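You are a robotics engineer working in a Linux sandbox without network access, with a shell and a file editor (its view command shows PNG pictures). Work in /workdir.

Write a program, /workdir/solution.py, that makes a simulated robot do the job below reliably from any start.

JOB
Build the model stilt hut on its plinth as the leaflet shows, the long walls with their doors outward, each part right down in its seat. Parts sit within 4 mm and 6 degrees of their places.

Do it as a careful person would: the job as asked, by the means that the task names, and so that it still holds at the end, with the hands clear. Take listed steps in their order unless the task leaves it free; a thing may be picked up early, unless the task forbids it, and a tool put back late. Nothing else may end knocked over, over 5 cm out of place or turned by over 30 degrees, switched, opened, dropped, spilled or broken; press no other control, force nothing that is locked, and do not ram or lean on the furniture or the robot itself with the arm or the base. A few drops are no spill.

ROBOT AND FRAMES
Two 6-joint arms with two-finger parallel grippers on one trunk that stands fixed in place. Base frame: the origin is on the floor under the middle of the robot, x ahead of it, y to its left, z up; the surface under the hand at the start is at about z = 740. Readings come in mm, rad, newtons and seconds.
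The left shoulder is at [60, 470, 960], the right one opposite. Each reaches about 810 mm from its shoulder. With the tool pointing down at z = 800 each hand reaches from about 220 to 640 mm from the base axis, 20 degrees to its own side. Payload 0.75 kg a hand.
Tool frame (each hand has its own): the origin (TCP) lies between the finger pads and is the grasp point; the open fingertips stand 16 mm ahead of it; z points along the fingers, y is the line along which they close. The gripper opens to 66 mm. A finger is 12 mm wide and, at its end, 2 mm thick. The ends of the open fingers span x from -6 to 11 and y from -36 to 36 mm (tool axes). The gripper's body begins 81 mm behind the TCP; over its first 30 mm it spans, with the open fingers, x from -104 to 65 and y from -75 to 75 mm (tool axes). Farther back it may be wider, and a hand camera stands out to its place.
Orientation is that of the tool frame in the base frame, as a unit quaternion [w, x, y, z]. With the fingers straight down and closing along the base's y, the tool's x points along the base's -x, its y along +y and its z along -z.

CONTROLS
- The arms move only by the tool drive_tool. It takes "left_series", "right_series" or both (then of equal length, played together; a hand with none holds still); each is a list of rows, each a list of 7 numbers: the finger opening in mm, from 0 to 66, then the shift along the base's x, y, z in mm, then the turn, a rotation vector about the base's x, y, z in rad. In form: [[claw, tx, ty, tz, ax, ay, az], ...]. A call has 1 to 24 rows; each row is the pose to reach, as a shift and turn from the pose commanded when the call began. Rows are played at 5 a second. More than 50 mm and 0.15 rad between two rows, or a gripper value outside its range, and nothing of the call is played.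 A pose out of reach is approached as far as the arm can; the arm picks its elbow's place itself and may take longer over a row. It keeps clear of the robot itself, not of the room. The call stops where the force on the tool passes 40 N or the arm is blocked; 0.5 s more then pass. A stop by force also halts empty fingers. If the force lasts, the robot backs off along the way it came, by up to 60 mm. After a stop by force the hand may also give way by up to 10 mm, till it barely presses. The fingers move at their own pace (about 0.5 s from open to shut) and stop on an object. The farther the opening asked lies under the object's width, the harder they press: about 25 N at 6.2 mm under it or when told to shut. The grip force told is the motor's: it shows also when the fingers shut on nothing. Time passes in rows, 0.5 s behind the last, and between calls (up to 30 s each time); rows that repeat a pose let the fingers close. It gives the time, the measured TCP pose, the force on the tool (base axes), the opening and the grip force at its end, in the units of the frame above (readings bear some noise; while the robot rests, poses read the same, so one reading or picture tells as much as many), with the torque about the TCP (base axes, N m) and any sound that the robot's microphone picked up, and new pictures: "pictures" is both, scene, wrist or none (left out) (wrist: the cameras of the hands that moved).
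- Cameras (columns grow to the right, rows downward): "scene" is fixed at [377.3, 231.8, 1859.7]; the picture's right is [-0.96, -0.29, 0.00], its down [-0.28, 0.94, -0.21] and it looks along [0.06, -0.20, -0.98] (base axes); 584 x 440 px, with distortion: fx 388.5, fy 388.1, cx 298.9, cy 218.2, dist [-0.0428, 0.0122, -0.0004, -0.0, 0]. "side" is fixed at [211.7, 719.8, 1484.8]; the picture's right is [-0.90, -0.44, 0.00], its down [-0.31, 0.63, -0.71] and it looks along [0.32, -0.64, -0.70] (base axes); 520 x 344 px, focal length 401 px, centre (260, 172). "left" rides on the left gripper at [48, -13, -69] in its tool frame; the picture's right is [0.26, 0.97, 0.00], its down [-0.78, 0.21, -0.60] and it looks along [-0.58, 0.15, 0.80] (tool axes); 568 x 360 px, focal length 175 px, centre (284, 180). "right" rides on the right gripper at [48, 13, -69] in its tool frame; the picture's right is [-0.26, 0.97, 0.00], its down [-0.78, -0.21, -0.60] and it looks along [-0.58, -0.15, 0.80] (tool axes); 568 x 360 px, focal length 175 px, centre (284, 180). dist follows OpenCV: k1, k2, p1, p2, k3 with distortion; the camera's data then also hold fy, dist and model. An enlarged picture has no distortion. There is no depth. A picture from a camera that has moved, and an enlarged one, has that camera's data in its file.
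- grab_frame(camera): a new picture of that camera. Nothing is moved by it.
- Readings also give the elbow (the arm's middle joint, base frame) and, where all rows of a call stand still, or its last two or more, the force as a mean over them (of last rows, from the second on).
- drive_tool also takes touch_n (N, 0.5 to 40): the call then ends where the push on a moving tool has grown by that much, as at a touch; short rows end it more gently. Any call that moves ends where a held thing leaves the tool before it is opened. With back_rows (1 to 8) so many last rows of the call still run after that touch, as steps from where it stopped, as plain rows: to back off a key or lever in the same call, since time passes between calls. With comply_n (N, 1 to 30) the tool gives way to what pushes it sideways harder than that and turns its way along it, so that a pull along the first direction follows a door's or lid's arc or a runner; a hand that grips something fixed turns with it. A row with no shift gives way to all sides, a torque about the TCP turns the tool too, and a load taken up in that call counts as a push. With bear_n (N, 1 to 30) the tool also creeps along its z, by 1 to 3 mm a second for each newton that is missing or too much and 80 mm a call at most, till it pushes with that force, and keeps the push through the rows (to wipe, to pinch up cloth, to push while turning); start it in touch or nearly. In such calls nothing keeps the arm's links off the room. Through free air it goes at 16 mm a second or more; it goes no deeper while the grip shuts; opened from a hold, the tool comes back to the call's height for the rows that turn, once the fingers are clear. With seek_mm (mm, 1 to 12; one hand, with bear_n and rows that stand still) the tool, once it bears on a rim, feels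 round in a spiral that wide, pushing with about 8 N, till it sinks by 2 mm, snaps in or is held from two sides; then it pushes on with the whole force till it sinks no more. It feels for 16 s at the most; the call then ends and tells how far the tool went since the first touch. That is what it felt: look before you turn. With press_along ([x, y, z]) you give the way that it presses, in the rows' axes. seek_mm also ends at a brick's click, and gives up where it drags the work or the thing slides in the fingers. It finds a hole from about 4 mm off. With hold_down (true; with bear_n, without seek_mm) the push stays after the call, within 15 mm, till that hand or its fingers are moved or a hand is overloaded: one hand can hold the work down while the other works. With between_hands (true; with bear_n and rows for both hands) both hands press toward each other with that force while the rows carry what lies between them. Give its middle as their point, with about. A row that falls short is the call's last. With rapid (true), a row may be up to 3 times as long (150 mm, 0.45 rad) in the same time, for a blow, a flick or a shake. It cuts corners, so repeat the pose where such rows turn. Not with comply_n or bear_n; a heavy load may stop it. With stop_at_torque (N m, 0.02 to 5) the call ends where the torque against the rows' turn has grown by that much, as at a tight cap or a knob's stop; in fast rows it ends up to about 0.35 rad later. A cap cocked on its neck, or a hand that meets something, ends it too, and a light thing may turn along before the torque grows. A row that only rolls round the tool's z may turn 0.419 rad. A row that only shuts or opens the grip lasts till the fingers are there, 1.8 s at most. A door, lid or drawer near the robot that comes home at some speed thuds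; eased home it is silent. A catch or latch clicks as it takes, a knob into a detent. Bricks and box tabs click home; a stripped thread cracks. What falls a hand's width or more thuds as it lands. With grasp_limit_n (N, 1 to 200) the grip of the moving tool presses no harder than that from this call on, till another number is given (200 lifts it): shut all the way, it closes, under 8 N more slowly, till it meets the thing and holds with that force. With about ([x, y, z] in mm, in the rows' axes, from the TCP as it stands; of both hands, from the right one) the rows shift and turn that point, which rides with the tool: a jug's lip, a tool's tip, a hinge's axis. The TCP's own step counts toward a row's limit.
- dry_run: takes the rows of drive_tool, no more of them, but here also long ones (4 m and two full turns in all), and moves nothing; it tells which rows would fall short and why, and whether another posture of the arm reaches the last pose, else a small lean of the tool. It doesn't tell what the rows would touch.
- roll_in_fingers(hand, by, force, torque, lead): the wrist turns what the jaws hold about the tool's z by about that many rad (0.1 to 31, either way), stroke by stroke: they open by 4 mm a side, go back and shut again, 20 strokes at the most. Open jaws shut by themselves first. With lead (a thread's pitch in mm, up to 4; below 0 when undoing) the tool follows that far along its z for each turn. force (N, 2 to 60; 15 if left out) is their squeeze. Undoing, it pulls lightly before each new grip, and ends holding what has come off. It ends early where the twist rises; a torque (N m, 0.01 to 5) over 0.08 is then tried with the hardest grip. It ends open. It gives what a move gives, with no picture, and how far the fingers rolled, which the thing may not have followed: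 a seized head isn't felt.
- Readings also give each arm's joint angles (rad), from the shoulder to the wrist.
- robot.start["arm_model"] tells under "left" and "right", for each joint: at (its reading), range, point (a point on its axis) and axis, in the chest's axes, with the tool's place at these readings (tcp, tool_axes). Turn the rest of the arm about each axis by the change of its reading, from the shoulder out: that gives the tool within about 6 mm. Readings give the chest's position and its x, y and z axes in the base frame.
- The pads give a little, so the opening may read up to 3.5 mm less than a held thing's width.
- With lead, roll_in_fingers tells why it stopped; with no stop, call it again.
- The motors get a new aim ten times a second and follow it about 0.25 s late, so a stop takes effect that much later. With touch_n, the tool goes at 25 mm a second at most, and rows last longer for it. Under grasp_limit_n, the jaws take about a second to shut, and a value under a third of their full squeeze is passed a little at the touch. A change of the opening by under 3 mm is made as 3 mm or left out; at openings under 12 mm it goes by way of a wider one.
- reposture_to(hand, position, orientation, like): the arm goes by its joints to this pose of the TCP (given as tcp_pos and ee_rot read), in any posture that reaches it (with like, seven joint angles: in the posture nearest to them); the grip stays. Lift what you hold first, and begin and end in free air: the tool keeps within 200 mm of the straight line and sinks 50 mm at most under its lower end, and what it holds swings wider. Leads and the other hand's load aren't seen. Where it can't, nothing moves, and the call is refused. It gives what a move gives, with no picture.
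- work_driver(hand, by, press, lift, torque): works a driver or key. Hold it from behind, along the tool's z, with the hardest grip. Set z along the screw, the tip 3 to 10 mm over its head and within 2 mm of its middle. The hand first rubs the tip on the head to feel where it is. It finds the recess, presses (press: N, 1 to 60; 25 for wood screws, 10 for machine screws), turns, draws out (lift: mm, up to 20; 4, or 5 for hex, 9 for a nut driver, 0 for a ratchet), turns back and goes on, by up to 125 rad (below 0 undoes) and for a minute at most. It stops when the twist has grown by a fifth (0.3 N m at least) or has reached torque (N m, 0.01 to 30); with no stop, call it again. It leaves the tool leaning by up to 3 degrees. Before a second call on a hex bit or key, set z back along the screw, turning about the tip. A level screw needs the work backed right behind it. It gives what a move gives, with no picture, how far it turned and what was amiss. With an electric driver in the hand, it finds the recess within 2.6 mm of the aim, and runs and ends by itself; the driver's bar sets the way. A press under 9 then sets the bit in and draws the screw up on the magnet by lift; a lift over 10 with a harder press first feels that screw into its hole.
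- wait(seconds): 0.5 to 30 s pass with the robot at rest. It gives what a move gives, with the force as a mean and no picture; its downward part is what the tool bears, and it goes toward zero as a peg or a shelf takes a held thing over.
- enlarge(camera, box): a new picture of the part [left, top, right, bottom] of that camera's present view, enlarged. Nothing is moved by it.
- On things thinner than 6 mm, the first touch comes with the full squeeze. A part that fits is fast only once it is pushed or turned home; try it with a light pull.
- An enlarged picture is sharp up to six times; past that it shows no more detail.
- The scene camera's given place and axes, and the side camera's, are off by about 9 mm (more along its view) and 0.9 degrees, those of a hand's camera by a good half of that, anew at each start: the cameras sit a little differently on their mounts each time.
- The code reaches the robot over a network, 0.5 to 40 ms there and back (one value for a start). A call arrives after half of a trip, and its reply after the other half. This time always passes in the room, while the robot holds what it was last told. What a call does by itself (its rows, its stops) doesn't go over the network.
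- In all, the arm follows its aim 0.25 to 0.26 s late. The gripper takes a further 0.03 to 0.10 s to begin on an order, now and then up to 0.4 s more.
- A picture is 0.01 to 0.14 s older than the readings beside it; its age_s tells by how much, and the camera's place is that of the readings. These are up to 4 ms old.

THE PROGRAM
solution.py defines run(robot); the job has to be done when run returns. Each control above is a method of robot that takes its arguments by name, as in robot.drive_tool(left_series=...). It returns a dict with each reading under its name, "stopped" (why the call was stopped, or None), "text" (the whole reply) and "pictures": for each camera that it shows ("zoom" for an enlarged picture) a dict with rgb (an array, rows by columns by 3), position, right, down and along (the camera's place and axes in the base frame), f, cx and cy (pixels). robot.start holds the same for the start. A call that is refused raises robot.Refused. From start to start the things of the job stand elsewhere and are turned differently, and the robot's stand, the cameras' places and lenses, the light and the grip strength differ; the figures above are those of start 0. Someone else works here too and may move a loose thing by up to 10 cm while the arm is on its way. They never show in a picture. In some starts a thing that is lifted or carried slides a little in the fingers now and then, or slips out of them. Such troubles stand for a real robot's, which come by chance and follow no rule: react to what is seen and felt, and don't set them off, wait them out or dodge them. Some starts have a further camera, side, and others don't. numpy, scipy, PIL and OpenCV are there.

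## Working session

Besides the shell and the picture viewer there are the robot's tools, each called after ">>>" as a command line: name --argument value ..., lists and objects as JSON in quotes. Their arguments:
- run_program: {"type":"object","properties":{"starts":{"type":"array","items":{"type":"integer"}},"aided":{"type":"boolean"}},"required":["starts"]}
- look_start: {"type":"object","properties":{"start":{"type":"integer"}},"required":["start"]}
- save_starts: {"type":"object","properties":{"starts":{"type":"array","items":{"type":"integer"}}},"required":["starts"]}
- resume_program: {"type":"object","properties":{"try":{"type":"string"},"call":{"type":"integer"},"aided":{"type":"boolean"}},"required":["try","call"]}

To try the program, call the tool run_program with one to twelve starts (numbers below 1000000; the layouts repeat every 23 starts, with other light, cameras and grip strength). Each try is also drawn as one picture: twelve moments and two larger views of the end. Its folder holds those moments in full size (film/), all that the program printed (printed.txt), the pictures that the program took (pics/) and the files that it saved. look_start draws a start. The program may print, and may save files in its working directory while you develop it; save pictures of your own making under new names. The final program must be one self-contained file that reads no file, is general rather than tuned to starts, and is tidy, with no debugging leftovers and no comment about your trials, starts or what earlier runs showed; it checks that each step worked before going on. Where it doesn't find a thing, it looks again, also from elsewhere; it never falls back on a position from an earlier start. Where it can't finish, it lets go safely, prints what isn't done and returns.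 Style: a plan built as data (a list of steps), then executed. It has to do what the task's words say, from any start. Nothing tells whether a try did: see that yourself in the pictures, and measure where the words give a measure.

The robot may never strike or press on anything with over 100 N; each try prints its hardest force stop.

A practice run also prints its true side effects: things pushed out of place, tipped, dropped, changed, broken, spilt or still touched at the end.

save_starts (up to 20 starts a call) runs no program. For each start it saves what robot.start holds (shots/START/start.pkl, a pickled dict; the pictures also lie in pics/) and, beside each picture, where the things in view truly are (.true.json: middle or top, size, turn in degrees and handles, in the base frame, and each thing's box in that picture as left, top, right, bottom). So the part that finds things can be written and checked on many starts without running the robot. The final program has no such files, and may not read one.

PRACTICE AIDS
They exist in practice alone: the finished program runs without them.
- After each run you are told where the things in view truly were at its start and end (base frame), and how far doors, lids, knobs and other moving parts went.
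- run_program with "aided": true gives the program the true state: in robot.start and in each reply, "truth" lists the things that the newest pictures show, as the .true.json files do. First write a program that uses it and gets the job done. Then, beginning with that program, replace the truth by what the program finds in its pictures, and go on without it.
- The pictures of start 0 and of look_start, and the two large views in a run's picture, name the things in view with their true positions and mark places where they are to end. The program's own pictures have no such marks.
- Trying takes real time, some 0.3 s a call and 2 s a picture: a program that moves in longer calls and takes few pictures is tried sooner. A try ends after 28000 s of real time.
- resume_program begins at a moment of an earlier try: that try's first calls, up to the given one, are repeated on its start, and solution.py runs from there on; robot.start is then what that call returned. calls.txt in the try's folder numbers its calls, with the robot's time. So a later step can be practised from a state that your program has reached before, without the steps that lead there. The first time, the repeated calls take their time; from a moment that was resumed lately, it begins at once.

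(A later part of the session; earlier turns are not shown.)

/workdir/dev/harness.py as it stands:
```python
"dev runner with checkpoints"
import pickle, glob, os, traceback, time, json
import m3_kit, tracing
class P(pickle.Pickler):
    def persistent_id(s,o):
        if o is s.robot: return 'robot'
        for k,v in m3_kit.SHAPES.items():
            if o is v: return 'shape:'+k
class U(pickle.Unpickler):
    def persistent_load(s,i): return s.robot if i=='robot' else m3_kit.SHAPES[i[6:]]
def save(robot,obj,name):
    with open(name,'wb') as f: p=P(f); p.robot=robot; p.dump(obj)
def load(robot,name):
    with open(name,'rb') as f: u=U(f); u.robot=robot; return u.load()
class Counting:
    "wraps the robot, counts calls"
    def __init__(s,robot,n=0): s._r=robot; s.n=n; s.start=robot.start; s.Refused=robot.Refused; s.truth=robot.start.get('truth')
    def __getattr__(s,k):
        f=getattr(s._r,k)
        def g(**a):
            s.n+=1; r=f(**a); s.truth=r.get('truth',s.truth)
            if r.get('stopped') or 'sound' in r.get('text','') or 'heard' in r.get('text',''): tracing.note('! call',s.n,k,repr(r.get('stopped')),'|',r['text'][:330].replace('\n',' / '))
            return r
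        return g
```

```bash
        """For each place, the cheapest of the hands' grasps there: its cost, hand and row. Without a relief only reach counts."""
        best = np.full((3, len(places)), np.inf)
        for hand, grasps in options.items():
            tools = places[:, None] @ grasps.tools
            costs = strain(hand, tools) + grasps.costs
            rows = np.nonzero(np.isfinite(costs) & (costs <= np.sort(costs, axis=1)[:, :6][:, -1:]))
            if relief and len(rows[0]):
                costs[:] = np.inf
                costs[rows] = grasps.costs[rows[1]] + rate_tools(hand, relief, tools[rows], grasps.widths[rows[1]] + 9, 30)[0]
            better = costs.min(1) < best[0]
            best[:, better] = np.array([costs.min(1), np.full(len(places), self.hands.index(hand)), costs.argmin(1)])[:, better]
        return best

    def relay(self, part, rest, relief, takes, gives, avoid):
        """The best carry that puts a part down where a hand can take it again with one of the grasps that it gives on with."""
        places = self.free_places(part, rest, avoid)
        rough = self.best_at(places, None, takes)[0] + self.best_at(places, None, gives)[0]
        places = places[np.argsort(rough)[:min(150, np.isfinite(rough).sum())]]
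        first, second = self.best_at(places, relief, takes), self.best_at(places, relief, gives)
        costs = first[0] + second[0]
        if not np.isfinite(costs).any():
            return NO_CARRY
        i = costs.argmin()
        hand = self.hands[int(first[1, i])]
        return carry_by(costs[i], hand, part, takes[hand], int(first[2, i]), places[i])

    def relays(self, part, relief, finals, leaning, limit=np.inf, avoid=()):
        """The best carry under a limit of cost that begins to stand a part where a hand can take it with a final grasp."""
        best, last = NO_CARRY, min(grasps.costs.min() for grasps in finals.values())
        for rest, carries, onward in stopovers(part.name)[:1 if lean_of(part.world) < 8 * DEG else None]:
            gives, later = ({hand: onward for hand in self.hands}, last + 2 * RELAY_COST * carries) if carries else (finals, 0)
            takes = {hand: grasps.varied() for hand, grasps in self.takes(part, rest, relief, leaning).items()}
            least = sum(min((grasps.costs.min() for grasps in side.values()), default=np.inf) for side in (takes, gives))
            if least + later + RELAY_COST < min(limit, best.cost):
                carry = self.relay(part, rest, relief, takes, gives, avoid)
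                best = cheapest([best, carry._replace(cost=carry.cost + later + RELAY_COST)])
        return best

    def toward(self, seat, parts):
        """The best next carry toward filling a seat with one of these parts."""
        best, reliefs = NO_CARRY, {part: self.hands[0].relief(part) for part in parts}
        for leaning in (False, True):
            for part, relief in reliefs.items():
                for hand, grasps in self.takes(part, STANDING, relief, leaning).items():
                    costs, variants, _ = self.seatings(hand, relief, seat, grasps.tools, grasps.widths)
                    row = (costs + grasps.costs).argmin()
                    best = cheapest([best, carry_by(costs[row] + grasps.costs[row], hand, part, grasps, row, seat.variants[variants[row]], seat)])
            for part, relief in reliefs.items() if best.cost > RELAY_COST + 1 else ():
                grasps = upright_grasps(seat.kind)
                finals = {hand: grasps.priced(self.seatings(hand, relief, seat, grasps.tools, grasps.widths)[0]) for hand in self.hands}
                finals = {hand: grasps.varied() for hand, grasps in finals.items() if len(grasps)}
                if finals:
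                    best = cheapest([best, self.relays(part, relief, finals, leaning, best.cost)])
            if best.cost < AWKWARD:
                break
        return best

    def aside(self, part, avoid=()):
        """The best carry that takes a part off where it is."""
        finals = {hand: upright_grasps(part.name).varied() for hand in self.hands}
        avoid = [*avoid, Body(part.name, part.shape, part.world)]
        return self.relays(part, self.hands[0].relief(part), finals, True, avoid=avoid)

    def refuge(self, hand):
        """The best free place for what a hand holds."""
        part, relief, options = hand.held, hand.relief(), []
        for rest in RESTS[part.name]:
            places = self.free_places(part, rest)[:400]
            costs = rate_tools(hand, relief, places @ inverse(part.local), np.full(len(places), hand.width + 9), 45, 10.0)[0]
            costs += 3 * (rest is not STANDING) + np.linalg.norm(places[:, :2, 3] - part.middle[:2], axis=1) / 200
            options.append((costs.min(), places[costs.argmin()]))
        cost, place = min(options, key=lambda option: option[0])
        if np.isinf(cost):
            raise Trouble(f"there is no place to put the {part.name} down")
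        return place

    def pointing(self, points, backs, opening, rise):
        """The hand and tool pose that best have the fingertips at any of some points, or so far back from them."""
        tools = np.concatenate([pointing_at(point) @ pose((0, 0, -back)) for point in points for back in backs])
        relief, away = self.hands[0].relief(), np.tile(np.repeat(backs, len(POINTINGS)), len(points)) / 60
        costs = [rate_tools(hand, relief, tools, np.full(len(tools), opening), rise)[0] + away for hand in self.hands]
        costs = np.array(costs) + (0.2 + self.whim) * self.random.random((len(costs), len(tools)))
        hand, row = np.unravel_index(costs.argmin(), costs.shape)
        return (self.hands[hand], tools[row]) if np.isfinite(costs.min()) else (None, None)
E
cat > dev/m11_build.py <<'E'
from m10_choose import *
# ---------------------------------------------------------------- the job

TOUR = [((380, 300, 960), -30, 0, 0), ((420, 120, 950), -45, 25, 80), ((470, 200, 960), 0, 30, -100),
        ((400, 60, 950), -80, 30, 0), ((450, 250, 950), -20, 20, 160)]
SEARCH = [((480, 260, 960), 0, 0, 0), ((480, 260, 960), -90, 0, 0), ((400, 330, 960), 90, 0, 0), ((330, 230, 1000), -40, 0, 180),
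          ((470, 60, 1000), -60, 25, 90)]
TALLEST = TABLE_Z + 125


class Builder:
    def __init__(self, robot):
        self.site = Site(robot)
        self.hands = [Hand(self.site, name) for name in ("left", "right")]
        self.planner, self.stages = Planner(self.site, self.hands), leaflet_stages()
        self.seats = [seat for stage in self.stages for seat in stage]

    def use(self, hand):
        for other in self.hands:
            if other is not hand:
                other.park()
        return hand

    @property
    def loose(self):
        return [part for part in self.site.named(*KIT) if part.parent is not self.site.plinth]

    # ---- finding out where things are

    def survey(self):
        for hand in self.hands:
            hand.repost(hand.joints(hand.parking))
        self.site.things.clear()
        self.site.first_survey()
        return True

    def calibrate(self, hand):
        self.use(hand).travel(hand.aimed((400, 330, 1000), -20, 0, 0))
        sightings = 0
        for opening in (30, WIDEST):
            hand.set_opening(opening)
            self.site.sight_fingers(hand)
        for view in TOUR:
            hand.travel(hand.aimed(*view))
            sightings += self.site.sight_room(hand)
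        return sightings >= 3

    def go_to_see(self, part):
        """Takes a hand to where its camera has a part in view; tells which, if any."""
        top = np.r_[part.middle[:2], max(part.corners[:, 2].max() + 30, TALLEST)]
        hand, tool = self.planner.pointing([top], (0, 40, 90, 150), 50, 10)
        if hand:
            self.use(hand).travel(tool, 50)
        return hand

    def examine(self):
        """Takes a close look at the doubtful parts and forgets those that aren't there."""
        for part in [part for part in self.loose if not part.sure]:
            hand = self.go_to_see(part)
            note("== examine", part.name, part.world[:3, 3])  # dev
            if hand and not hand.behold(part, part.middle, 5.0):
                note("  refuted")  # dev
                self.site.forget(part)
                self.site.refuted.append(part)

    def take_stock(self):
        """Brings the map up to date: from above and then, for what that doesn't show, with the hands' cameras."""
        site = self.site
        self.use(None)
        tints = site.panorama("scene", site.scene)
        site.follow_plinth(tints)
        site.check(tints)
        site.suspects = [thing for thing in site.suspects if thing.parent is site.plinth]
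        for _ in range(3):
            site.complete(tints)
            refuted = len(site.refuted)
            self.examine()
            if len(site.refuted) == refuted:
                break
        for hand, view in itertools.product(self.hands, SEARCH):
            if not site.whole:
                tool = hand.aimed(*view)
                self.use(hand).travel(lifted(hand, tool, max(hand.intrusion(hand.relief(), tool[None], 12, WIDEST)[0] + 30, 0)), WIDEST)
                note("== search", hand.name, view)  # dev
                if site.sight_room(hand):
                    site.complete(site.panorama(hand.name, Frame(hand.camera.world)), hand.fingers)
                    self.examine()
        site.refuted.clear()
        return site.whole

    def regroup(self):
        """Puts down what a hand still holds and finds out again where everything is."""
        for hand in self.hands:
            hand.set_squeeze(FIRM)
            hand.relax()
            if hand.held:
                hand.feel_down(self.planner.refuge(hand))
            elif hand.opening < hand.width - 2:
                hand.set_opening(hand.width + 8)
        self.take_stock()

    # ---- seating parts

    def guided(self, seat, variant):
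        """A seat's place, shifted and turned as the parts that guide it are seen to stand."""
        if not seat.guides:
            return self.site.plinth.world @ variant
        given = np.array([(x, y, variant[2, 3] + seat.depth) for _, (x, y) in seat.guides])
        seen = np.array([apply(guide.part.local @ inverse(guide.part.home), point) for (guide, _), point in zip(seat.guides, given)])
        turn = rot_z(math.asin(np.cross(unit(given[1] - given[0]), unit(seen[1] - seen[0]))[2]))
        return self.site.plinth.world @ pose((seen.mean(0) - turn @ given.mean(0)) * (1, 1, 0), turn) @ variant

    def insert(self, hand, seat, variant):
        """Sinks the held part into its seat, as deep as the fingers have room for, and lets go once it is seen to be in."""
        part = hand.held
        feet = np.array([apply(inverse(variant), (x, y, variant[2, 3])) for _, (x, y) in seat.guides] or [(0, 0, 0)])
        mouth = lambda: raised(self.guided(seat, variant), seat.depth)
        for _ in range(6):
            hand.bring(mouth())
            tool = hand.holding(self.guided(seat, variant))[None]
            (cost,), (lift,) = rate_tools(hand, hand.relief(), tool, np.array([hand.width + 5]), seat.depth + 8, seat.spare, 0.4)
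            if np.isinf(cost):
                raise Trouble(f"there is no room to seat the {seat.label} as it is held")
            hand.align(mouth, feet, 0.8)
            place, stop = self.guided(seat, variant), max(lift, (seat.depth - 3.2) * seat.tippy)
            hand.set_squeeze(SOFT if seat.tippy else FIRM)
            felt = hand.sink(raised(place, stop), feet, 1.5 * (stop == 0), 3.0 if seat.tippy else 6.5) + stop
            hand.check_hold((0.3, 0.5), (2, 4))
            seen = apply(inverse(self.guided(seat, variant)) @ part.world, feet)
            note("  rests", felt, "seen", (seen - feet).round(1).tolist(), "lift", lift, "guides", [round(float(apply(g.part.local @ inverse(g.part.home), (x, y, variant[2, 3]))[2] - variant[2, 3]), 1) for g, (x, y) in seat.guides])  # dev
            if max(felt, seen[:, 2].max()) < max(stop + 2, 0.45 * seat.depth):
                break
            hand.rise(seat.depth - felt + 10)
            hand.set_squeeze(FIRM)
        else:
            raise Trouble(f"the {seat.label} doesn't go in")
        if stop > lift:
            hand.sink(raised(place, lift + 0.5), feet, 0.0, 3.0)
        hand.release()
        part.parent, part.local, part.home, seat.part = self.site.plinth, variant, variant, part
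        self.settle(hand, seat)

    def unseat(self, seat):
        """Takes the part of a seat, and those that it guides, for loose ones again."""
        for other in self.seats:
            if other.part and seat in dict(other.guides):
                self.unseat(other)
        seat.part.attach(None)
        seat.part.sure, seat.part = False, None

    def settle(self, hand, seat):
        """Makes sure that a part is right down in its seat: presses it home if need be, or else takes it for loose."""
        part = seat.part
        for leniency in (1.0, 1.4, 1.6):
            support = hand.look(part.middle, part, spread(0.7, 0.7, 1, 1), spread(1, 1.5, 6, 4), spread(5, 8, 8, 10))
            off = abs(twist_between(part.home, part.local)) / (2.2, 2.2, 1.8, 3 * DEG, 3 * DEG, 3 * DEG) / leniency
            off[5] *= part.name != "stilt"
            note("  seated", support, twist_between(part.home, part.local) * [1, 1, 1, 57, 57, 57])  # dev
            if support > 0.45 and off.max() < 1:
                return
            if support < 0.45 or off[[0, 1, 5]].max() * leniency > 1.6 or leniency == 1.6:
                break
            top = apply(part.world, (0, 0, seat.top))
            hand, tool = self.planner.pointing([top + 5 * UP], (0,), 0, 20)
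            if not hand:
                break
            self.use(hand).press(part, inverse(part.world) @ raised(tool, -5), 2.5 if seat.tippy else 5.5)
        self.unseat(seat)
        raise Trouble(f"the {seat.label} isn't right in its seat")

    def follow_up(self):
        """Sees to the things that a look has found amiss."""
        site = self.site
        if any(thing.parent is not site.plinth for thing in site.suspects if thing in site.things):
            note("== suspects", [thing.name for thing in site.suspects])  # dev
            self.take_stock()
        for seat in self.seats[::-1]:
            if seat.part in site.suspects and not any(other.part and seat in dict(other.guides) for other in self.seats):
                note("== suspect", seat.label)  # dev
                hand = self.go_to_see(seat.part)
                if hand:
                    self.settle(hand, seat)
        site.suspects.clear()

    def next_carry(self):
        """The carry that best furthers the leaflet's first unfinished step; what lies on other things goes first."""
        planner, loose = self.planner, self.loose
        seats = next(seats for stage in self.stages if (seats := [seat for seat in stage if not seat.part]))
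        seats.sort(key=lambda seat: -(self.site.plinth.world @ seat.place)[0, 3])
        fitting = lambda seat, parts: [part for part in parts if part.name == seat.kind]
        litter = [part for part in loose if part.parent is None and part.corners[:, 2].min() > TABLE_Z + 8
                  or cv2.intersectConvexConvex(footprint(part), footprint(self.site.plinth))[0] > 150]
        litter.sort(key=lambda part: -part.middle[2])
        wanted = [part for seat in seats for part in fitting(seat, loose)]
        apart = lambda part: min((np.linalg.norm(part.corners[:, None] - other.corners, axis=2).min() for other in wanted), default=np.inf)
        neighbours = sorted((part for part in loose if part not in wanted and part.parent is None and apart(part) < 80), key=apart)
        options = itertools.chain(
            (planner.toward(seat, litter) for seat in seats if len(litter) == 1 and fitting(seat, litter)),
            (planner.aside(part) for part in litter),
            (planner.toward(seat, fitting(seat, loose)) for seat in seats),
            (planner.aside(part, [Body("room", CLEARING, other.world) for other in wanted]) for part in neighbours))
        for carry in options:
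            if np.isfinite(carry.cost):
                return carry
        raise Trouble(f"no part can be brought to the place of the {seats[0].label}")

    def make(self, carry):
        hand = self.use(carry.hand)
        note("==", carry.seat.label if carry.seat else "RELAY " + carry.part.name, hand.name, "cost", carry.cost, "tilt", lean_of(-carry.grasp) / DEG, "at", carry.grasp[:3, 3], "" if np.allclose(carry.grasp, carry.entry) else "LEANED", "t", max(h.reply["t"] for h in self.hands))  # dev
        hand.pick(carry.part, carry.grasp, carry.entry, carry.width)
        if carry.seat:
            self.insert(hand, carry.seat, carry.place)
        else:
            hand.put_down(carry.place)

    def build(self, count):
        """Makes one carry toward having so many parts in their seats; tells whether they are."""
        seated = lambda: sum(seat.part is not None for seat in self.seats) >= count
        if not seated():
            self.make(self.next_carry())
        self.follow_up()
        return seated()

    def finish(self):
        self.use(None)
        return True


Step = collections.namedtuple("Step", "title act arguments")


def make_plan(builder):
    """The steps of the job; each one's act tells whether it is done, and is repeated till it is."""
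    plan = [Step("look over the table", builder.survey, ())]
    plan += [Step(f"find out where the {hand.name} hand truly is", builder.calibrate, (hand,)) for hand in builder.hands]
    plan += [Step("find all the parts", builder.take_stock, ())]
    plan += [Step(f"seat part {i + 1} ({seat.kind})", builder.build, (i + 1,)) for i, seat in enumerate(builder.seats)]
    return plan + [Step("take the hands clear", builder.finish, ())]


def carry_out(builder, step):
    """Repeats a step till it is done, regrouping after any trouble; tells whether it got done."""
    troubles, shaken = 0, False
    for _ in range(30):
        try:
            if shaken:
                builder.regroup()
            shaken, builder.planner.whim = False, 0.3 * troubles
            if step.act(*step.arguments):
                return True
        except Trouble as trouble:
            print(f"{step.title}: {trouble}")
            note("TROUBLE", trouble)  # dev
            troubles, shaken = troubles + 1, bool(builder.site.named("plinth"))
            if troubles > 8:
                break
    return False
E
git -C /workdir status >/dev/null 2>&1; mv dev/m10_build.py bak/m10_old.py
python3 - <<'E'
def sub(f,a,b):
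    s=open(f).read(); assert s.count(a)==1,(f,a,s.count(a)); open(f,'w').write(s.replace(a,b))
sub('dev/m1_math.py','import collections\n','import collections\nimport functools\n')
f='dev/m3_kit.py'
sub(f,'''        turns = 24 if''','''        self.tippy = kind == "railing"
        self.top = max(s.corners[:, 2].max() for s in SHAPES[kind].solids if (s.corners[:, :2].min(0) * s.corners[:, :2].max(0) < 0).all())
        turns = 24 if''')
sub(f,'''PLATFORM = Body''','''CLEARING = Shape([box(-110, 110, -110, 110, -110, 110, "table", drawn=False)])
PLATFORM = Body''')
E
cat > dev/runner.py <<'E'
import sys; sys.path.insert(0,'/workdir/dev')
from m11_build import *
import harness, traceback, os, json
def run(robot):
    cfg=json.load(open('/workdir/dev/cfg.json'))
    robot=harness.Counting(robot); first=0
    if robot.start['t']>0:
        first=cfg['step']; b,robot.n=harness.load(robot,'/workdir/runs/%s/ck%02d.pkl'%(cfg['run'],first))
    else: b=Builder(robot)
    robot.builder=b; robot.chaos=cfg.get('chaos')
    plan=make_plan(b)
    for i,step in list(enumerate(plan))[first:cfg.get('last',99)]:
        harness.save(robot,(b,robot.n),'ck%02d.pkl'%i); note('STEP',i,step.title.replace(' ','_')[-12:],'call',robot.n)
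        try:
            if not carry_out(b,step): note('TROUBLE gave up'); print('gave up',step.title); break
        except Exception: note(traceback.format_exc()); print('crash'); break
E
cat > dev/t28.py <<'E'
"offline: plan all carries on a layout"
import sys; sys.path.insert(0,'/workdir/dev')
from t22 import *
from m11_build import *
TRUE=[(528,5,0),(474,-74,0),(572,59,0),(469,-38,0),(522,50,0),(531,44,0),(541,-27,0),(492,90,0),(542,-121,0),(577,-20,0),(546,-51,0),(507,-75,0),(540,-84,0),(548,-25,0),(478,-70,0),(485,-102,0),(419,25,0),(477,76,0),(458,73,0),(546,-133,0),(484,24,0),(577,30,0),(581,-11,0)]
def world(n):
    s,shot=load(n); b=Builder(s.robot); s=b.site; tab,cam,th=pickle.load(open('v/lay%d.pkl'%n,'rb')); s.table.local=tab; s.things=[Body(k,SHAPES[k],m) for k,m in th]
    x,y,yaw=TRUE[n-23]; P=s.plinth.world; D=upright(x,y,740,yaw_of(P))@inverse(P)
    for t in s.things+[s.table]: t.local=D@t.local
    for t in s.named('stilt'): t.attach(s.named('rack')[0])
    return b
def plan_all(b):
    P=b.site.plinth; out=''
    for k in range(50):
        if all(s.part for s in b.seats): break
        try: c=b.next_carry()
        except Trouble as e:
            seat=next(s for s in b.seats if not s.part); out+=' !!'+seat.kind
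            l=[p for p in b.loose if p.name==seat.kind]
            if l: b.site.things.remove(l[0])
            else: out+='(missing)'
            seat.part=Body(seat.kind,SHAPES[seat.kind],seat.place,P); b.site.things.append(seat.part); continue
        out+=' %s%s%s%.0f'%(c.part.name[:2],'' if c.seat else '>',c.hand.name[0].upper(),c.cost)+('' if np.allclose(c.grasp,c.entry) else '/')
        c.part.local=c.place; c.part.parent=P if c.seat else None
        if c.seat: c.seat.part=c.part
    return out
def one(n):
    b=world(n); P=b.site.plinth; t=time.time(); out=plan_all(b)
    return '%d (%d,%d,%d) t%.0f'%(n-23,*P.world[:2,3],yaw_of(P.world)/DEG,time.time()-t)+out
if __name__=='__main__':
    ns=[int(a)+23 for a in sys.argv[1:]] or range(23,46)
    with mp.Pool(2) as p:
        for r in p.imap(one,ns): print(r,flush=True)
E
time python3 dev/t28.py 4 7 0 3 16 14
```

```text
4 (522,50,-85) t8 stL2 stL1 stL1 stL1 beL3 beL2 deL3 deL3 wa>R6 waL2 waR4 enR4 en>R5 enL1 raR3 ra>R6 raL2 roR3 ro>R6 roL2 stL1 boR2 flL1
7 (492,90,-87) t8 stL1 stL1 stL1 stL1 beL1 beL1 deL2 deL3 waL2 waL1 enL3 en>R4 enL1 raL3 ra>R6 raL2 ro>R5 roL1 ro>R5 roL2 stL1 !!boat(missing) flL1
0 (528,5,-96) t7 stL2 stR2 stL1 stL2 beL2 beL4 de>L9 deR4 deL5 waR3 waR2 en>R6 enL2 enR3 ra>R7 raL3 raR5 roR4 ro>R7 roR2 st>L7 stL1 boR2 flL1
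3 (469,-38,-87) t6 stR2 stL2 stL2 stL1 be>L6 beR1 beL4/ deL3 deL4 waR1 waR1 enR1 enR3 raR2 raR4 roR1 roR2 stL2 !!boat(missing) flL1
16 (419,25,-167) t5 stL1 stL1 stL1 stL1 beL1 beL2 deL3 deL3 waR1 waR1 enR3 enR1 raR4 raR1 roR1 roR2 stL1 boR4 flL1
14 (478,-70,-90) t5 stR2 stR1 stL1 stL2 beR1 be>L6 beR2 deL5 deL5 waR1 waR1 enR2 enR1 raR3 raR3 roR2 roR4/ stR2 boR1 flL1
real	0m21.566s
user	0m37.330s
sys	0m1.206s
```

```bash
cd /workdir; cp dev/runner.py solution.py; echo '{}' > dev/cfg.json
```

```text
(no output)
```

>>> run_program --starts '[4,16]'

```text
start 4: the program ran to its end; ended at 1449 s after 1524 calls; force stops 0; side effects: none; picture: runs/032_start4/film.png
truly, at the start (base frame, mm): hut plinth middle [522.0, 49.0, 755.0], turned -85.0 degrees; dark stilt middle [347.0, 284.0, 782.0], turned -94.0 degrees; dark stilt middle [344.0, 238.0, 782.0], turned -94.0 degrees; dark stilt middle [341.0, 192.0, 782.0], turned -94.0 degrees; dark stilt middle [338.0, 146.0, 782.0], turned -94.0 degrees; dark beam middle [562.0, 225.0, 754.0], turned 75.0 degrees; deck board middle [496.0, 537.0, 747.0], turned 170.0 degrees; long wall middle [390.0, -206.0, 768.0], turned 89.0 degrees; white end wall middle [365.0, -49.0, 764.0], turned -156.0 degrees; roof half middle [581.0, -177.0, 762.0], turned 93.0 degrees; white railing middle [326.0, -232.0, 756.0], turned -19.0 degrees; dark beam middle [694.0, 356.0, 754.0], turned 132.0 degrees; deck board middle [481.0, 399.0, 747.0], turned -5.0 degrees; long wall middle [427.0, -170.0, 768.0], turned -87.0 degrees; white end wall middle [476.0, -260.0, 764.0], turned 26.0 degrees; roof half middle [613.0, -284.0, 762.0], turned -95.0 degrees
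truly, at the end (base frame, mm): hut plinth middle [522.0, 49.0, 755.0], turned -85.0 degrees; dark stilt middle [503.0, 95.0, 784.0], turned 149.0 degrees; dark stilt middle [511.0, 11.0, 784.0], turned 171.0 degrees; dark stilt middle [587.0, 102.0, 784.0], turned -179.0 degrees; dark stilt middle [594.0, 19.0, 784.0], turned -162.0 degrees; dark beam middle [545.0, 98.0, 826.0], turned 95.0 degrees; deck board middle [578.0, 59.0, 833.0], turned 95.0 degrees; long wall middle [576.0, 58.0, 862.0], turned 94.0 degrees; white end wall middle [546.0, 98.0, 858.0], turned -85.0 degrees; roof half middle [551.0, 28.0, 906.0], turned 95.0 degrees; white railing middle [543.0, 135.0, 850.0], turned 95.0 degrees; dark beam middle [552.0, 15.0, 826.0], turned 95.0 degrees; deck board middle [521.0, 54.0, 833.0], turned 95.0 degrees; long wall middle [522.0, 54.0, 862.0], turned -86.0 degrees; white end wall middle [552.0, 15.0, 858.0], turned -85.0 degrees; roof half middle [546.0, 85.0, 906.0], turned -85.0 degrees
seat part 12 (end): the left end wall doesn't go in
seat part 12 (end): the left end wall doesn't go in
seat part 16 (roof): the roof has slipped out of the fingers

start 16: the program ran to its end; ended at 861 s after 915 calls; force stops 0; side effects: none; picture: runs/032_start16/film.png
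truly, at the start (base frame, mm): hut plinth middle [419.0, 25.0, 755.0], turned -167.0 degrees; dark stilt middle [315.0, 321.0, 782.0], turned -90.0 degrees; dark stilt middle [315.0, 275.0, 782.0], turned -90.0 degrees; dark stilt middle [315.0, 229.0, 782.0], turned -90.0 degrees; dark stilt middle [315.0, 183.0, 782.0], turned -90.0 degrees; dark beam middle [418.0, 223.0, 754.0], turned 90.0 degrees; deck board middle [461.0, 328.0, 747.0], turned -11.0 degrees; long wall middle [292.0, -187.0, 768.0], turned -82.0 degrees; white end wall middle [422.0, -146.0, 764.0], turned -78.0 degrees; roof half middle [551.0, -188.0, 762.0], turned 127.0 degrees; white railing middle [475.0, -428.0, 756.0], turned -179.0 degrees; dark beam middle [665.0, 325.0, 754.0], turned -166.0 degrees; deck board middle [481.0, 461.0, 747.0], turned -34.0 degrees; long wall middle [370.0, -178.0, 768.0], turned 95.0 degrees; white end wall middle [384.0, -302.0, 764.0], turned -124.0 degrees; roof half middle [557.0, -308.0, 762.0], turned 69.0 degrees
truly, at the end (base frame, mm): hut plinth middle [420.0, 26.0, 755.0], turned -167.0 degrees; dark stilt middle [379.0, 31.0, 785.0], turned 116.0 degrees; dark stilt middle [399.0, -51.0, 785.0], turned 152.0 degrees; dark stilt middle [464.0, 50.0, 785.0], turned 160.0 degrees; dark stilt middle [483.0, -30.0, 785.0], turned -178.0 degrees; dark beam middle [468.0, 2.0, 837.0], turned 14.0 degrees; deck board middle [419.0, 23.0, 839.0], turned -171.0 degrees; long wall middle [418.0, 80.0, 777.0], turned -177.0 degrees; white end wall middle [403.0, 3.0, 844.0], turned 14.0 degrees; roof half middle [551.0, -188.0, 762.0], turned 127.0 degrees; white railing middle [359.0, -17.0, 849.0], turned 8.0 degrees; dark beam middle [386.0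, -11.0, 827.0], turned -166.0 degrees; deck board middle [433.0, -33.0, 839.0], turned 9.0 degrees; long wall middle [429.0, -32.0, 867.0], turned 9.0 degrees; white end wall middle [463.0, 1.0, 868.0], turned 35.0 degrees; roof half middle [557.0, -308.0, 762.0], turned 69.0 degrees
seat part 5 (beam): there is no room to take the beam this way
seat part 14 (railing): the right railing isn't right in its seat
seat part 14 (railing): the right railing isn't right in its seat
seat part 14 (railing): no part can be brought to the place of the right railing
seat part 14 (railing): no part can be brought to the place of the right railing
seat part 14 (railing): no part can be brought to the place of the right railing
seat part 14 (railing): no part can be brought to the place of the right railing
seat part 14 (railing): no part can be brought to the place of the right railing
seat part 14 (railing): no part can be brought to the place of the right railing
seat part 14 (railing): no part can be brought to the place of the right railing
gave up seat part 14 (railing)
```

```bash
cd /workdir; cat > dev/brief.sh <<'E'
#!/bin/bash
# brief.sh rundir [first step] [last step] : short view of the log
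grep -E "^==|^STEP|rests|seated|pressed|Error|TROUBLE|line [0-9]+|^!|refuted|gone" $1/log.txt | sed -E 's/ at \[[^]]*\]//; s/ guides \[\]//; s/ lift 0.0//; s/\[ +/[/g; s/ +\]/]/g; s/\| t:.*//' | cut -c1-150 | awk -v a=${2:-0} -v b=${3:-99} '/^STEP/{s=$2; if(s>=a&&s<=b) printf "\n%s c%s",$2,$NF;next} s>=a&&s<=b {gsub(/ +/," "); printf " |%s",$0} END{print ""}'
E
bash dev/brief.sh runs/032_start4;  bash dev/brief.sh runs/032_start16 16 17 | cut -c1-2500; grep crept runs/032_start4/log.txt | sed -n '20,30p'
```

```text
0 c0
1 c11
2 c28
3 c46
4 c56 |== back right stilt left cost 2.25 tilt 40.0 t 93.4 | rests -0.55 seen [[1.1, -1.2, -0.4]] | seated 0.92 [0.52 -0.19 -0.35 0.68 0.26 -0.02]
5 c100 |== back left stilt left cost 1.27 tilt 23.0 t 133.5 | rests -1.56 seen [[1.1, -0.8, -0.3]] | seated 0.89 [0.34 -0.03 -0.27 0.58 0.1 -0.]
6 c145 |== front right stilt left cost 1.3 tilt 23.0 t 171.8 | rests -0.31 seen [[1.3, -0.7, -0.3]] | seated 0.94 [0.21 0.06 -0.07 0.09 0.28 0.02]
7 c187 |== front left stilt left cost 0.82 tilt 12.0 t 208.3 | rests 17.98 seen [[4.3, -1.4, 18.5]] | rests 0.09 seen [[1.1, -0.3, 0.1]] | seated 0.9 [0.09 0.23 -0.29 0.08 0.02 0.]
8 c247 |== right beam left cost 3.35 tilt 46.0 t 257.8 | rests -0.28 seen [[0.4, -1.7, 0.0], [-2.0, -1.6, 0.0]] guides [-0.0, -0.0] | seated 0.9 [0.46 -0.56 -0.18 0.1 -1.06 0.18]
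9 c296 |== left beam left cost 2.26 tilt 23.0 t 299.4 | rests -0.22 seen [[-1.2, -2.0, 0.1], [-1.8, -2.0, 0.1]] guides [0.0, 0.0] | seated 0.96 [0.27 -0.25 -0.18 -0.18 -0.81 -0.04]
10 c339 |== back deck board left cost 3.05 tilt 40.0 t 332.1 | rests 0.97 seen [[0.6, 1.0, 1.1], [0.7, -0.7, 1.8]] guides [0.1, -0.4] | seated 0.89 [0.08 -0.33 0.14 0.16 0.16 1.19]
11 c382 |== front deck board left cost 3.5 tilt 23.0 t 369.8 | rests 6.71 seen [[0.3, 1.1, 6.6], [0.3, -0.1, 6.3]] lift 7.31 guides [-0.1, 0.1] | seated 0.96 [-0.35 0.38 0.03 -0.07 -0.09 -0.01]
12 c422 |== RELAY wall right cost 5.76 tilt 0.0 t 416.3 | rests -0.09 |== suspects ['end'] | gone end [372.91 -46.11 740.] -0.44 |== examine end [337.92 29.07 760.65] |== back long wall left cost 2.71 tilt 40.0 t 463.5 | rests -0.06 seen [[-1.2, -0.2, 0.6], [-1.2, -0.5, -0.3]] guides [0.0, -0.0] | seated 0.79 [-0.18 -0.27 0.9 -0.05 0.04 0.15]
13 c514 |== front long wall right cost 3.4 tilt 51.0 t 501.5 | rests 11.72 seen [[-0.4, 1.5, 10.4], [-0.4, 1.0, 12.1]] guides [0.0, 0.0] | rests 14.88 seen [[-1.3, 1.0, 14.6], [-1.3, 1.3, 13.6]] guides [0.0, 0.0] | rests -0.37 seen [[-0.1, 0.1, 1.1], [-0.1, 0.1, 0.4]] guides [0.0, 0.0] | seated 0.69 [-0.26 -0.4 0.2 -0.5 -0.17 -0.09]
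14 c588 |== right end wall right cost 3.6 tilt 51.0 t 558.5 | rests 15.09 seen [[1.4, -1.1, 14.9], [-0.5, -1.2, 17.3]] lift 15.4 guides [0.0, 0.2] | seated 0.91 [0.32 -0.1 0.13 0.65 -0.49 0.64]
15 c638 |== RELAY end left cost 7.59 tilt 43.97 t 616.2 | rests -1.61 |== left end wall left cost 1.44 tilt 23.0 t 650.9 | rests 46.18 seen [[-0.7, 3.5, 46.9], [-0.7, 3.5, 45.8]] guides [0.2, 0.0] | rests 44.76 seen [[-0.2, 1.4, 43.2], [-0.2, 1.4, 44.9]] guides [0.2, 0.1] | rests 44.91 seen [[-0.1, 0.1, 44.1], [-0.4, 0.1, 45.4]] guides [0.1, 0.1] | rests 44.95 seen [[-0.6, -1.2, 43.4], [-0.3, -1.2, 45.4]] guides [0.2, 0.1] | rests 44.1 seen [[-0.2, 1.6, 42.4], [0.7, 1.7, 44.7]] guides [0.2, 0.1] | rests 49.19 seen [[-0.7, -0.4, 49.5], [-0.3, -0.4, 49.3]] guides [0.0, 0.0] |TROUBLE the left end wall doesn't go in | gone end [539.21 210.99 740.] 0.7 |== search left ((480, 260, 960), 0, 0, 0) |== examine end [555.38 190.03 760.65] |== RELAY end left cost 11.19 tilt 58.0 LEANED t 794.1 | rests -1.12 |== left end wall left cost 1.83 tilt 23.0 t 837.7 | rests 48.79 seen [[-0.0, 0.1, 47.9], [0.6, 0.1, 49.7]] guides [0.1, 0.2] | rests 48.89 seen [[1.6, 1.4, 49.1], [2.1, 1.4, 50.2]] guides [-0.0, 0.2] | rests 49.71 seen [[-0.0, 1.1, 49.2], [0.5, 1.1, 50.1]] guides [0.1, 0.3] | rests 51.44 seen [[0.8, 0.5, 49.5], [0.9, 0.5, 50.1]] guides [-0.0, 0.3] | rests 50.19 seen [[-0.2, 0.4, 49.5], [0.1, 0.4, 50.1]] guides [0.1, 0.3] | rests 48.35 seen [[1.1, -1.4, 47.3], [0.9, -1.4, 48.4]] guides [-0.0, 0.3] |TROUBLE the left end wall doesn't go in |== examine end [534.55 235.92 740.] |== left end wall left cost 2.8 tilt 23.0 t 962.2 | rests 2.44 seen [[-0.1, -0.5, 0.6], [0.1, -0.5, 0.7]] guides [-0.1, 0.2] | seated 0.95 [-0.18 0.11 0.27 -0.24 0.75 -0.22]
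16 c1072 |== right railing right cost 3.17 tilt 32.0 t 1010.4 | rests 4.61 seen [[-0.8, -0.6, 4.6], [-1.1, -0.6, 4.0]] guides [0.0, -0.1] | seated 0.96 [0.15 -0.38 1.56 0.21 -0.26 0.07]
17 c1107 |== RELAY railing right cost 6.12 tilt 0.0 t 1039.8 | rests -0.18 |== left railing left cost 1.78 tilt 12.0 t 1076.8 | rests 7.73 seen [[1.0, 0.7, 8.0], [1.2, 0.7, 8.2]] guides [0.1, 0.0] | rests 5.29 seen [[0.4, -0.4, 4.9], [0.0, -0.4, 5.1]] guides [0.1, 0.0] | seated 0.89 [0.17 0.23 0.24 -0.27 0.58 0.02]
18 c1200 |== right roof half right cost 2.69 tilt 51.0 t 1128.1 | rests -0.03 seen [[-0.2, -0.2, 0.7], [0.3, -0.2, 2.4]] guides [-0.1, -0.0] | seated 0.92 [0.1 0.26 0.49 -0.45 0.05 0.56]
19 c1243 |== RELAY roof right cost 5.91 tilt 12.0 t 1166.0 | rests 0.52 |== left roof half left cost 2.13 tilt 32.0 t 1209.8 |! call 1309 drive_tool 'stopped in row 6 (left hand): the held thing left the tool; the commanded pose is now the measured one'  |TROUBLE the roof has slipped out of the fingers |== left roof half left cost 2.3 tilt 32.0 t 1238.4 | rests 2.46 seen [[0.4, -1.2, 2.3], [-0.7, -1.1, 1.0]] guides [0.0, 0.0] | seated 0.87 [0.65 -0.42 0.51 0.28 0.48 -0.4]
20 c1367 |== stairs left cost 0.91 tilt 23.0 t 1289.2 | rests 5.54 seen [[0.9, 0.8, 6.0]] | rests 1.05 seen [[0.9, 0.4, 1.0]] | seated 0.81 [0.28 0.49 -0.26 -0.49 -0.16 -0.04]
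21 c1431 |== boat right cost 1.5 tilt 23.0 t 1356.8 | rests -0.1 seen [[-0.6, 0.0, 0.2]] | seated 0.97 [-0.6 -0.14 0.54 0.55 0.19 -0.12]
22 c1474 |== flagpole left cost 0.59 tilt 0.0 t 1400.0 | rests -1.12 seen [[1.1, 0.6, -1.1]] | seated 0.88 [0.11 -0.23 -0.11 0.14 -0.03 0.3]
23 c1522

16 c656 |== left railing right cost 3.85 tilt 40.0 t 649.5 | rests 3.5 seen [[-0.1, -1.1, 3.7], [-0.0, -1.1, 3.6]] guides [-0.2, 0.5] | seated 0.89 [0.03 -0.57 0.98 -0.16 -0.75 0.34]
17 c697 |== right railing right cost 1.31 tilt 0.0 t 691.2 | rests 3.32 seen [[0.1, -0.2, 3.6], [0.0, -0.2, 4.3]] guides [-0.5, -0.0] | seated 0.91 [2.64 -0.05 -1. 0.81 -5.15 0.38] |! call 749 drive_tool None  | pressed -1.63 -1.09 | seated 0.81 [-1.92 1.3 -4.23 -0.41 -7.59 1.22] | pressed -3.31 -0.79 | seated 0.82 [-5.93 2.59 -3.19 -0.48 -6.66 -0.28] |TROUBLE the right railing isn't right in its seat |== examine railing [343.12 -7.58 830.51] |== right railing right cost 1.5 tilt 0.0 t 766.2 | rests 4.48 seen [[0.0, 0.0, 4.8], [0.7, 0.0, 4.5]] guides [-0.1, 0.1] |! call 818 drive_tool None  | seated 0.7 [1.67 0.2 6.14 -0.46 -6.58 -5.43] |TROUBLE the right railing isn't right in its seat |== examine railing [354.01 -8.53 839.78] |TROUBLE no part can be brought to the place of the right railing |TROUBLE no part can be brought to the place of the right railing |TROUBLE no part can be brought to the place of the right railing |TROUBLE no part can be brought to the place of the right railing |TROUBLE no part can be brought to the place of the right railing |TROUBLE no part can be brought to the place of the right railing |TROUBLE no part can be brought to the place of the right railing |TROUBLE gave up
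  crept [-0.49 -0.47  0.38 -0.09 -0.06 -0.06] False
  crept [-0.33 -0.51  0.51 -0.12 -0.08 -0.  ] False
  crept [-0.38 -0.6   0.39 -0.12 -0.1  -0.02] False
  crept [-1.25  0.72  0.56  0.07 -0.04  0.02] False
  crept [-1.34  0.52  0.39  0.13 -0.02 -0.06] False
  crept [-0.24 -0.51  0.45 -0.13 -0.11 -0.03] False
  crept [-0.36 -0.62  0.27 -0.12 -0.09 -0.02] False
  crept [-0.16 -0.47  0.44 -0.14 -0.04 -0.03] False
  crept [-0.29 -0.5   0.24 -0.12 -0.09 -0.05] False
  crept [-1.48  0.61  0.05  0.16  0.02 -0.09] False
  crept [-1.45  0.56  0.16  0.13 -0.04 -0.09] False
```

View /workdir/runs/032_start4/film.png

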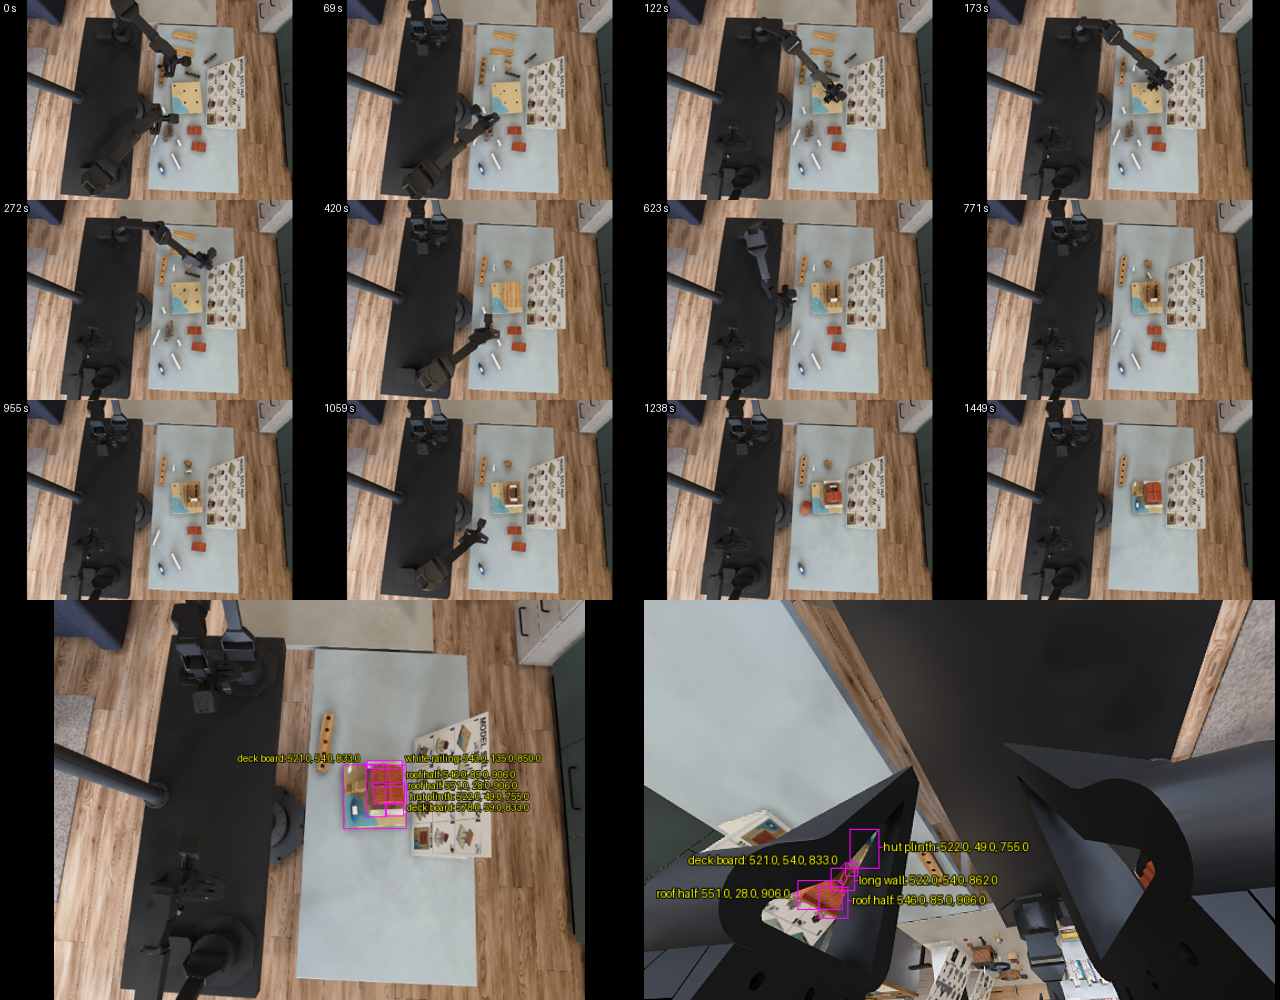

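```bash
cd /workdir; awk '/^STEP 17/{f=1} f' runs/032_start16/log.txt | grep -v "crept\|alone" | sed -n '14,52p' | cut -c1-190 | tr -s ' '; grep -E "^  #" runs/032_start4/log.txt | sed -n '1p;50p;100p;150p;$p'; grep -E "^  #" runs/032_start16/log.txt | sed -n '1p;50p;100p;$p'
```

```text
 lower 1.58 [-1.26 -0.39 0.5 ] [ 1. 0.95 -0.18] [-5. -0.3 3.3] None
 gripped 10.9 11.7 [ 1.32 0.69 -0.45 -0.01 -0.01 0. ]
 #106 look t779
 each []
 look railing [ 0.86 298.76] all [ 0.79 812.88] bias [ 0.84 0.03 1.22 0.24 -0.26 -0.07] sd [0.11 0.6 0.5 0.86 0.22 0.19]
 in hand [ 0.54 0.19 -0.25 0.52 -1.53 -0.09]
 hover 1.96 0.28
 hover 1.52 0.3
 #107 look t782
 each [('wall', True, 0.53, 17)]
 look railing [ 0.88 299.6 ] all [ 0.8 745.2] bias [ 0.74 -0.2 1.27 0.38 -0.39 -0.02] sd [0.08 0.47 0.44 0.73 0.17 0.15]
 in hand [ 0.54 0.16 0.02 0.46 -1.71 -0.1 ]
 hover 1.23 -0.17
 hover 1.93 -0.23
 hover 0.93 -0.73
 hover 1.41 -0.7
 lower 1.41 [0.04 0.46 2.61] [-0.45 0.32 -0.01] [-1.8 -3.4 1.8] None
 lower -0.09 [ 0.04 -0.04 1.11] [-0.6 0.41 -0.03] [-3.9 -7.3 1.1] None
 lower -1.59 [ 0.53 0.11 -0.81] [-0.61 0.4 -0.06] [-2. -4.2 2.6] None
 #108 look t792
 each []
 look railing [ 0.92 303.6 ] all [ 0.82 729.64] bias [ 0.79 0.08 0.91 0.44 -0.47 -0.03] sd [0.09 0.48 0.44 0.73 0.17 0.15]
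 in hand [ 0.62 -0. 0.28 0.19 -1.94 -0.01]
 rests 3.32 seen [[0.1, -0.2, 3.6], [0.0, -0.2, 4.3]] lift 0.0 guides [-0.5, -0.0]
 lower 0.43 [ 0.32 -0.17 0.76] [-0.86 0.2 0.04] [-5. -8.6 2.2] None
 lower -1.07 [0.62 0.42 0.47] [-0.75 0.09 0.05] [-3.4 -4.8 3.3] None
 #109 look t807
 each []
 look railing [ 0.91 285.44] all [ 0.84 896.92] bias [ 0.81 0.2 1.21 0.53 -0.5 -0.05] sd [0.22 0.49 0.57 0.74 0.28 0.17]
 seated 0.91 [ 2.64 -0.05 -1. 0.81 -5.15 0.38]
 #110 look t812
 each []
 look railing [ 0.99 347.68] all [ 0.86 813.64] bias [ 0.35 -0.01 0.65 0.24 0.12 0.03] sd [0.22 0.33 0.75 0.68 0.33 0.16]
 hover 1.33 13.65
 hover 0.39 6.61
 hover 1.27 -0.11
 hover 0.37 -0.11
 lower -1.0 [0.31 0.03 0.38] [ 0.55 -0.19 -0.02] [ -6.3 -11.4 1.8] None
! call 749 drive_tool None | t: 743.1 / left_tcp_pos: [80.0, 242.5, 1088.1] / left_ee_rot: [0.006, 0.667, 0.745, -0.005] / left_contact_force: [-0.1, -0.3, -0.7] / left_torque: [0.01, -0.03,
  #1 survey t24
  #50 look t298
  #100 look t658
  #150 look t1016
  #223 look t1742
  #1 survey t23
  #50 look t313
  #100 look t731
  #129 review t1028
```

```bash
cd /workdir; awk '/^STEP 15/{f=1} f' runs/032_start4/log.txt | grep -v "crept\|alone\|each" | awk '/== left end/{f=1} f' | sed -n '14,84p' | cut -c1-150 | tr -s ' '
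```

```text
 lower 3.11 [-0.48 -0.47 3.9 ] [-0.42 0.92 -0.82] [-1.3 0.9 4.5] None
 lower 0.11 [-0.99 -0.59 0.05] [-0.51 1.13 -0.72] [-2.8 -1.1 3.8] None
 gripped 12.8 13.9 [-0.64 -0.34 0.54 0.02 -0.02 0. ]
 #106 look t698
 look end [ 0.68 169.4 ] all [ 0.8 890.6] bias [ 0.4 0.07 -0.08 0.09 -0. -0.02] sd [0.16 0.33 0.39 0.38 0.23 0.38]
 in hand [-0.09 0.15 -0.26 0.3 -0.49 0.53]
 hover 0.51 -1.63
 hover 0.91 -0.91
 #107 look t701
 look end [ 0.65 166.04] all [ 0.8 841.68] bias [ 0.39 0.16 0.25 0.1 -0.26 -0.04] sd [0.12 0.31 0.34 0.33 0.17 0.3 ]
 in hand [-0.06 0.23 -0.16 0.28 -0.6 0.62]
 hover 0.71 -0.39
 lower 48.61 [ 0.96 -0.26 51.04] [-0.22 -0.65 -0.12] [ 14.8 -14.9 0.6] None
 lower 45.61 [ 0.65 -0.41 47.47] [-0.26 -0.6 -0.15] [ 14.2 -13.9 -0.4] None
 lower 42.61 [ 0.7 -0.33 45.88] [-0.41 -0.65 -0.06] [ 7.3 -6.4 -0.7] None
 lower 39.61 [ 1.28 -1.45 45.98] [-0.56 -0.88 -0.45] [ 13.5 -12.9 3.9] None
 lower 36.61 [ 2.64 -1.67 46.22] [-0.85 -1.32 -0.58] [ 11.9 -11.8 5.4] None
 #108 look t708
 look end [ 0.85 168.92] all [ 0.81 920.6 ] bias [ 1.53 0.76 0.14 0.01 -0.31 -0.14] sd [0.12 0.71 0.4 0.64 0.16 0.27]
 in hand [-0.11 4.02 0.5 2.66 -0.85 0.77]
 rests 46.18 seen [[-0.7, 3.5, 46.9], [-0.7, 3.5, 45.8]] lift 0.0 guides [0.2, 0.0]
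 #109 look t715
 look end [ 0.74 180.6 ] all [ 0.79 728.04] bias [-0.14 -0.15 -0.08 0.12 -0.36 -0.05] sd [0.11 0.5 0.3 0.45 0.16 0.24]
 in hand [-0.08 3.93 0.65 2.45 -1. 0.79]
 hover 0.87 0.92
 #110 look t717
 look end [ 0.76 199.6 ] all [ 0.82 813.2 ] bias [-0.02 -0.13 0.14 0.13 -0.36 -0.07] sd [0.08 0.39 0.25 0.35 0.13 0.2 ]
 in hand [-0.11 4.07 0.8 2.41 -1.04 0.71]
 hover 1.35 3.7
 hover 0.18 -1.64
 hover 1.05 -1.11
 hover 1.26 2.68
 lower 51.68 [-0.48 0.52 49.5 ] [-0.19 -0.31 -0.05] [ 2.9 -1.6 -4.7] None
 lower 46.5 [-0.34 -0.04 45.99] [-0.44 -0.55 -0.35] [ 14.6 -13.4 1.2] None
 lower 42.99 [ 0.59 -0.26 45.96] [-0.73 -1.07 -0.36] [ 12. -12.8 4.1] None
 lower 39.99 [ 1.97 -1.1 45.95] [-0.91 -1.43 -0.46] [ 8.2 -8.5 6.6] None
 lower 36.99 [ 0.09 -0.9 44.76] [-0.76 -1.33 -0.44] [-8.2 7.5 4.3] None
 #111 look t729
 look end [ 0.91 173.92] all [ 0.82 936.64] bias [ 0.7 0.12 0.18 0.04 -0.39 -0.26] sd [0.1 0.51 0.3 0.49 0.16 0.21]
 in hand [ 0.01 4.02 0.54 1.98 -1.21 0.8 ]
 rests 44.76 seen [[-0.2, 1.4, 43.2], [-0.2, 1.4, 44.9]] lift 0.0 guides [0.2, 0.1]
 #112 look t735
 look end [ 0.77 188.24] all [ 0.82 788.64] bias [-0.16 -0.19 0.31 0.09 -0.32 0.01] sd [0.1 0.27 0.27 0.32 0.16 0.21]
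 in hand [ 0.08 3.76 0.52 1.69 -1.3 0.89]
 hover 0.8 0.5
 #113 look t737
 look end [ 0.75 202.64] all [ 0.82 809.36] bias [-0.1 -0.09 0.25 0.1 -0.38 0.05] sd [0.08 0.26 0.25 0.3 0.13 0.18]
 in hand [ 0.08 3.78 0.57 1.62 -1.32 0.88]
 hover 0.18 1.01
 lower 50.01 [-0.32 0.27 49.04] [-0.25 0.01 -0.27] [ 14.8 -15.1 0.3] None
 lower 46.03 [ 0.27 -0.47 48.81] [-0.44 -0.18 -0.31] [ 12.3 -11.7 2.1] None
 lower 43.03 [ 0.2 -0.27 46.45] [-0.46 -0.2 -0.3 ] [ 13.5 -11.1 1.2] None
 lower 40.03 [ 0.76 -0.09 45.14] [-0.57 -0.64 -0.12] [ 13.3 -12.4 2.3] None
 lower 37.03 [ 0.97 -0.13 44.91] [-1.01 -1.34 -0.59] [ 10.3 -10.3 5.3] None
 #114 look t745
 look end [ 0.88 175.04] all [ 0.79 924.4 ] bias [ 0.35 -0.14 0.25 0.07 -0.35 -0.02] sd [0.1 0.47 0.3 0.48 0.16 0.2 ]
 in hand [ 0.01 3.91 0.62 1.56 -1.27 0.84]
 rests 44.91 seen [[-0.1, 0.1, 44.1], [-0.4, 0.1, 45.4]] lift 0.0 guides [0.1, 0.1]
 #115 look t752
 look end [ 0.75 187.92] all [ 0.8 761.04] bias [-0.2 -0.17 0.23 0.08 -0.27 0.01] sd [0.1 0.29 0.27 0.33 0.16 0.21]
 in hand [ 0.04 4.19 0.57 1.81 -1.29 0.92]
 hover 0.36 0.87
 #116 look t754
 look end [ 0.75 202.64] all [ 0.81 802.52] bias [-0.27 -0.19 -0.04 0.1 -0.29 -0.01] sd [0.08 0.28 0.26 0.32 0.13 0.18]
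 in hand [ 0. 4.17 0.6 1.77 -1.26 0.89]
 hover 0.55 2.92
 hover 1.07 -2.41
 hover 0.83 0.47
 hover 0.63 0.13
 lower 49.13 [ 0.44 0.17 48.91] [-0.08 -0.75 -0.1 ] [ 13.7 -13.2 -0.5] None
 lower 45.93 [ 1.05 -0.58 47.39] [-0.37 -0.92 -0.03] [ 12.8 -12.4 0.7] None
```

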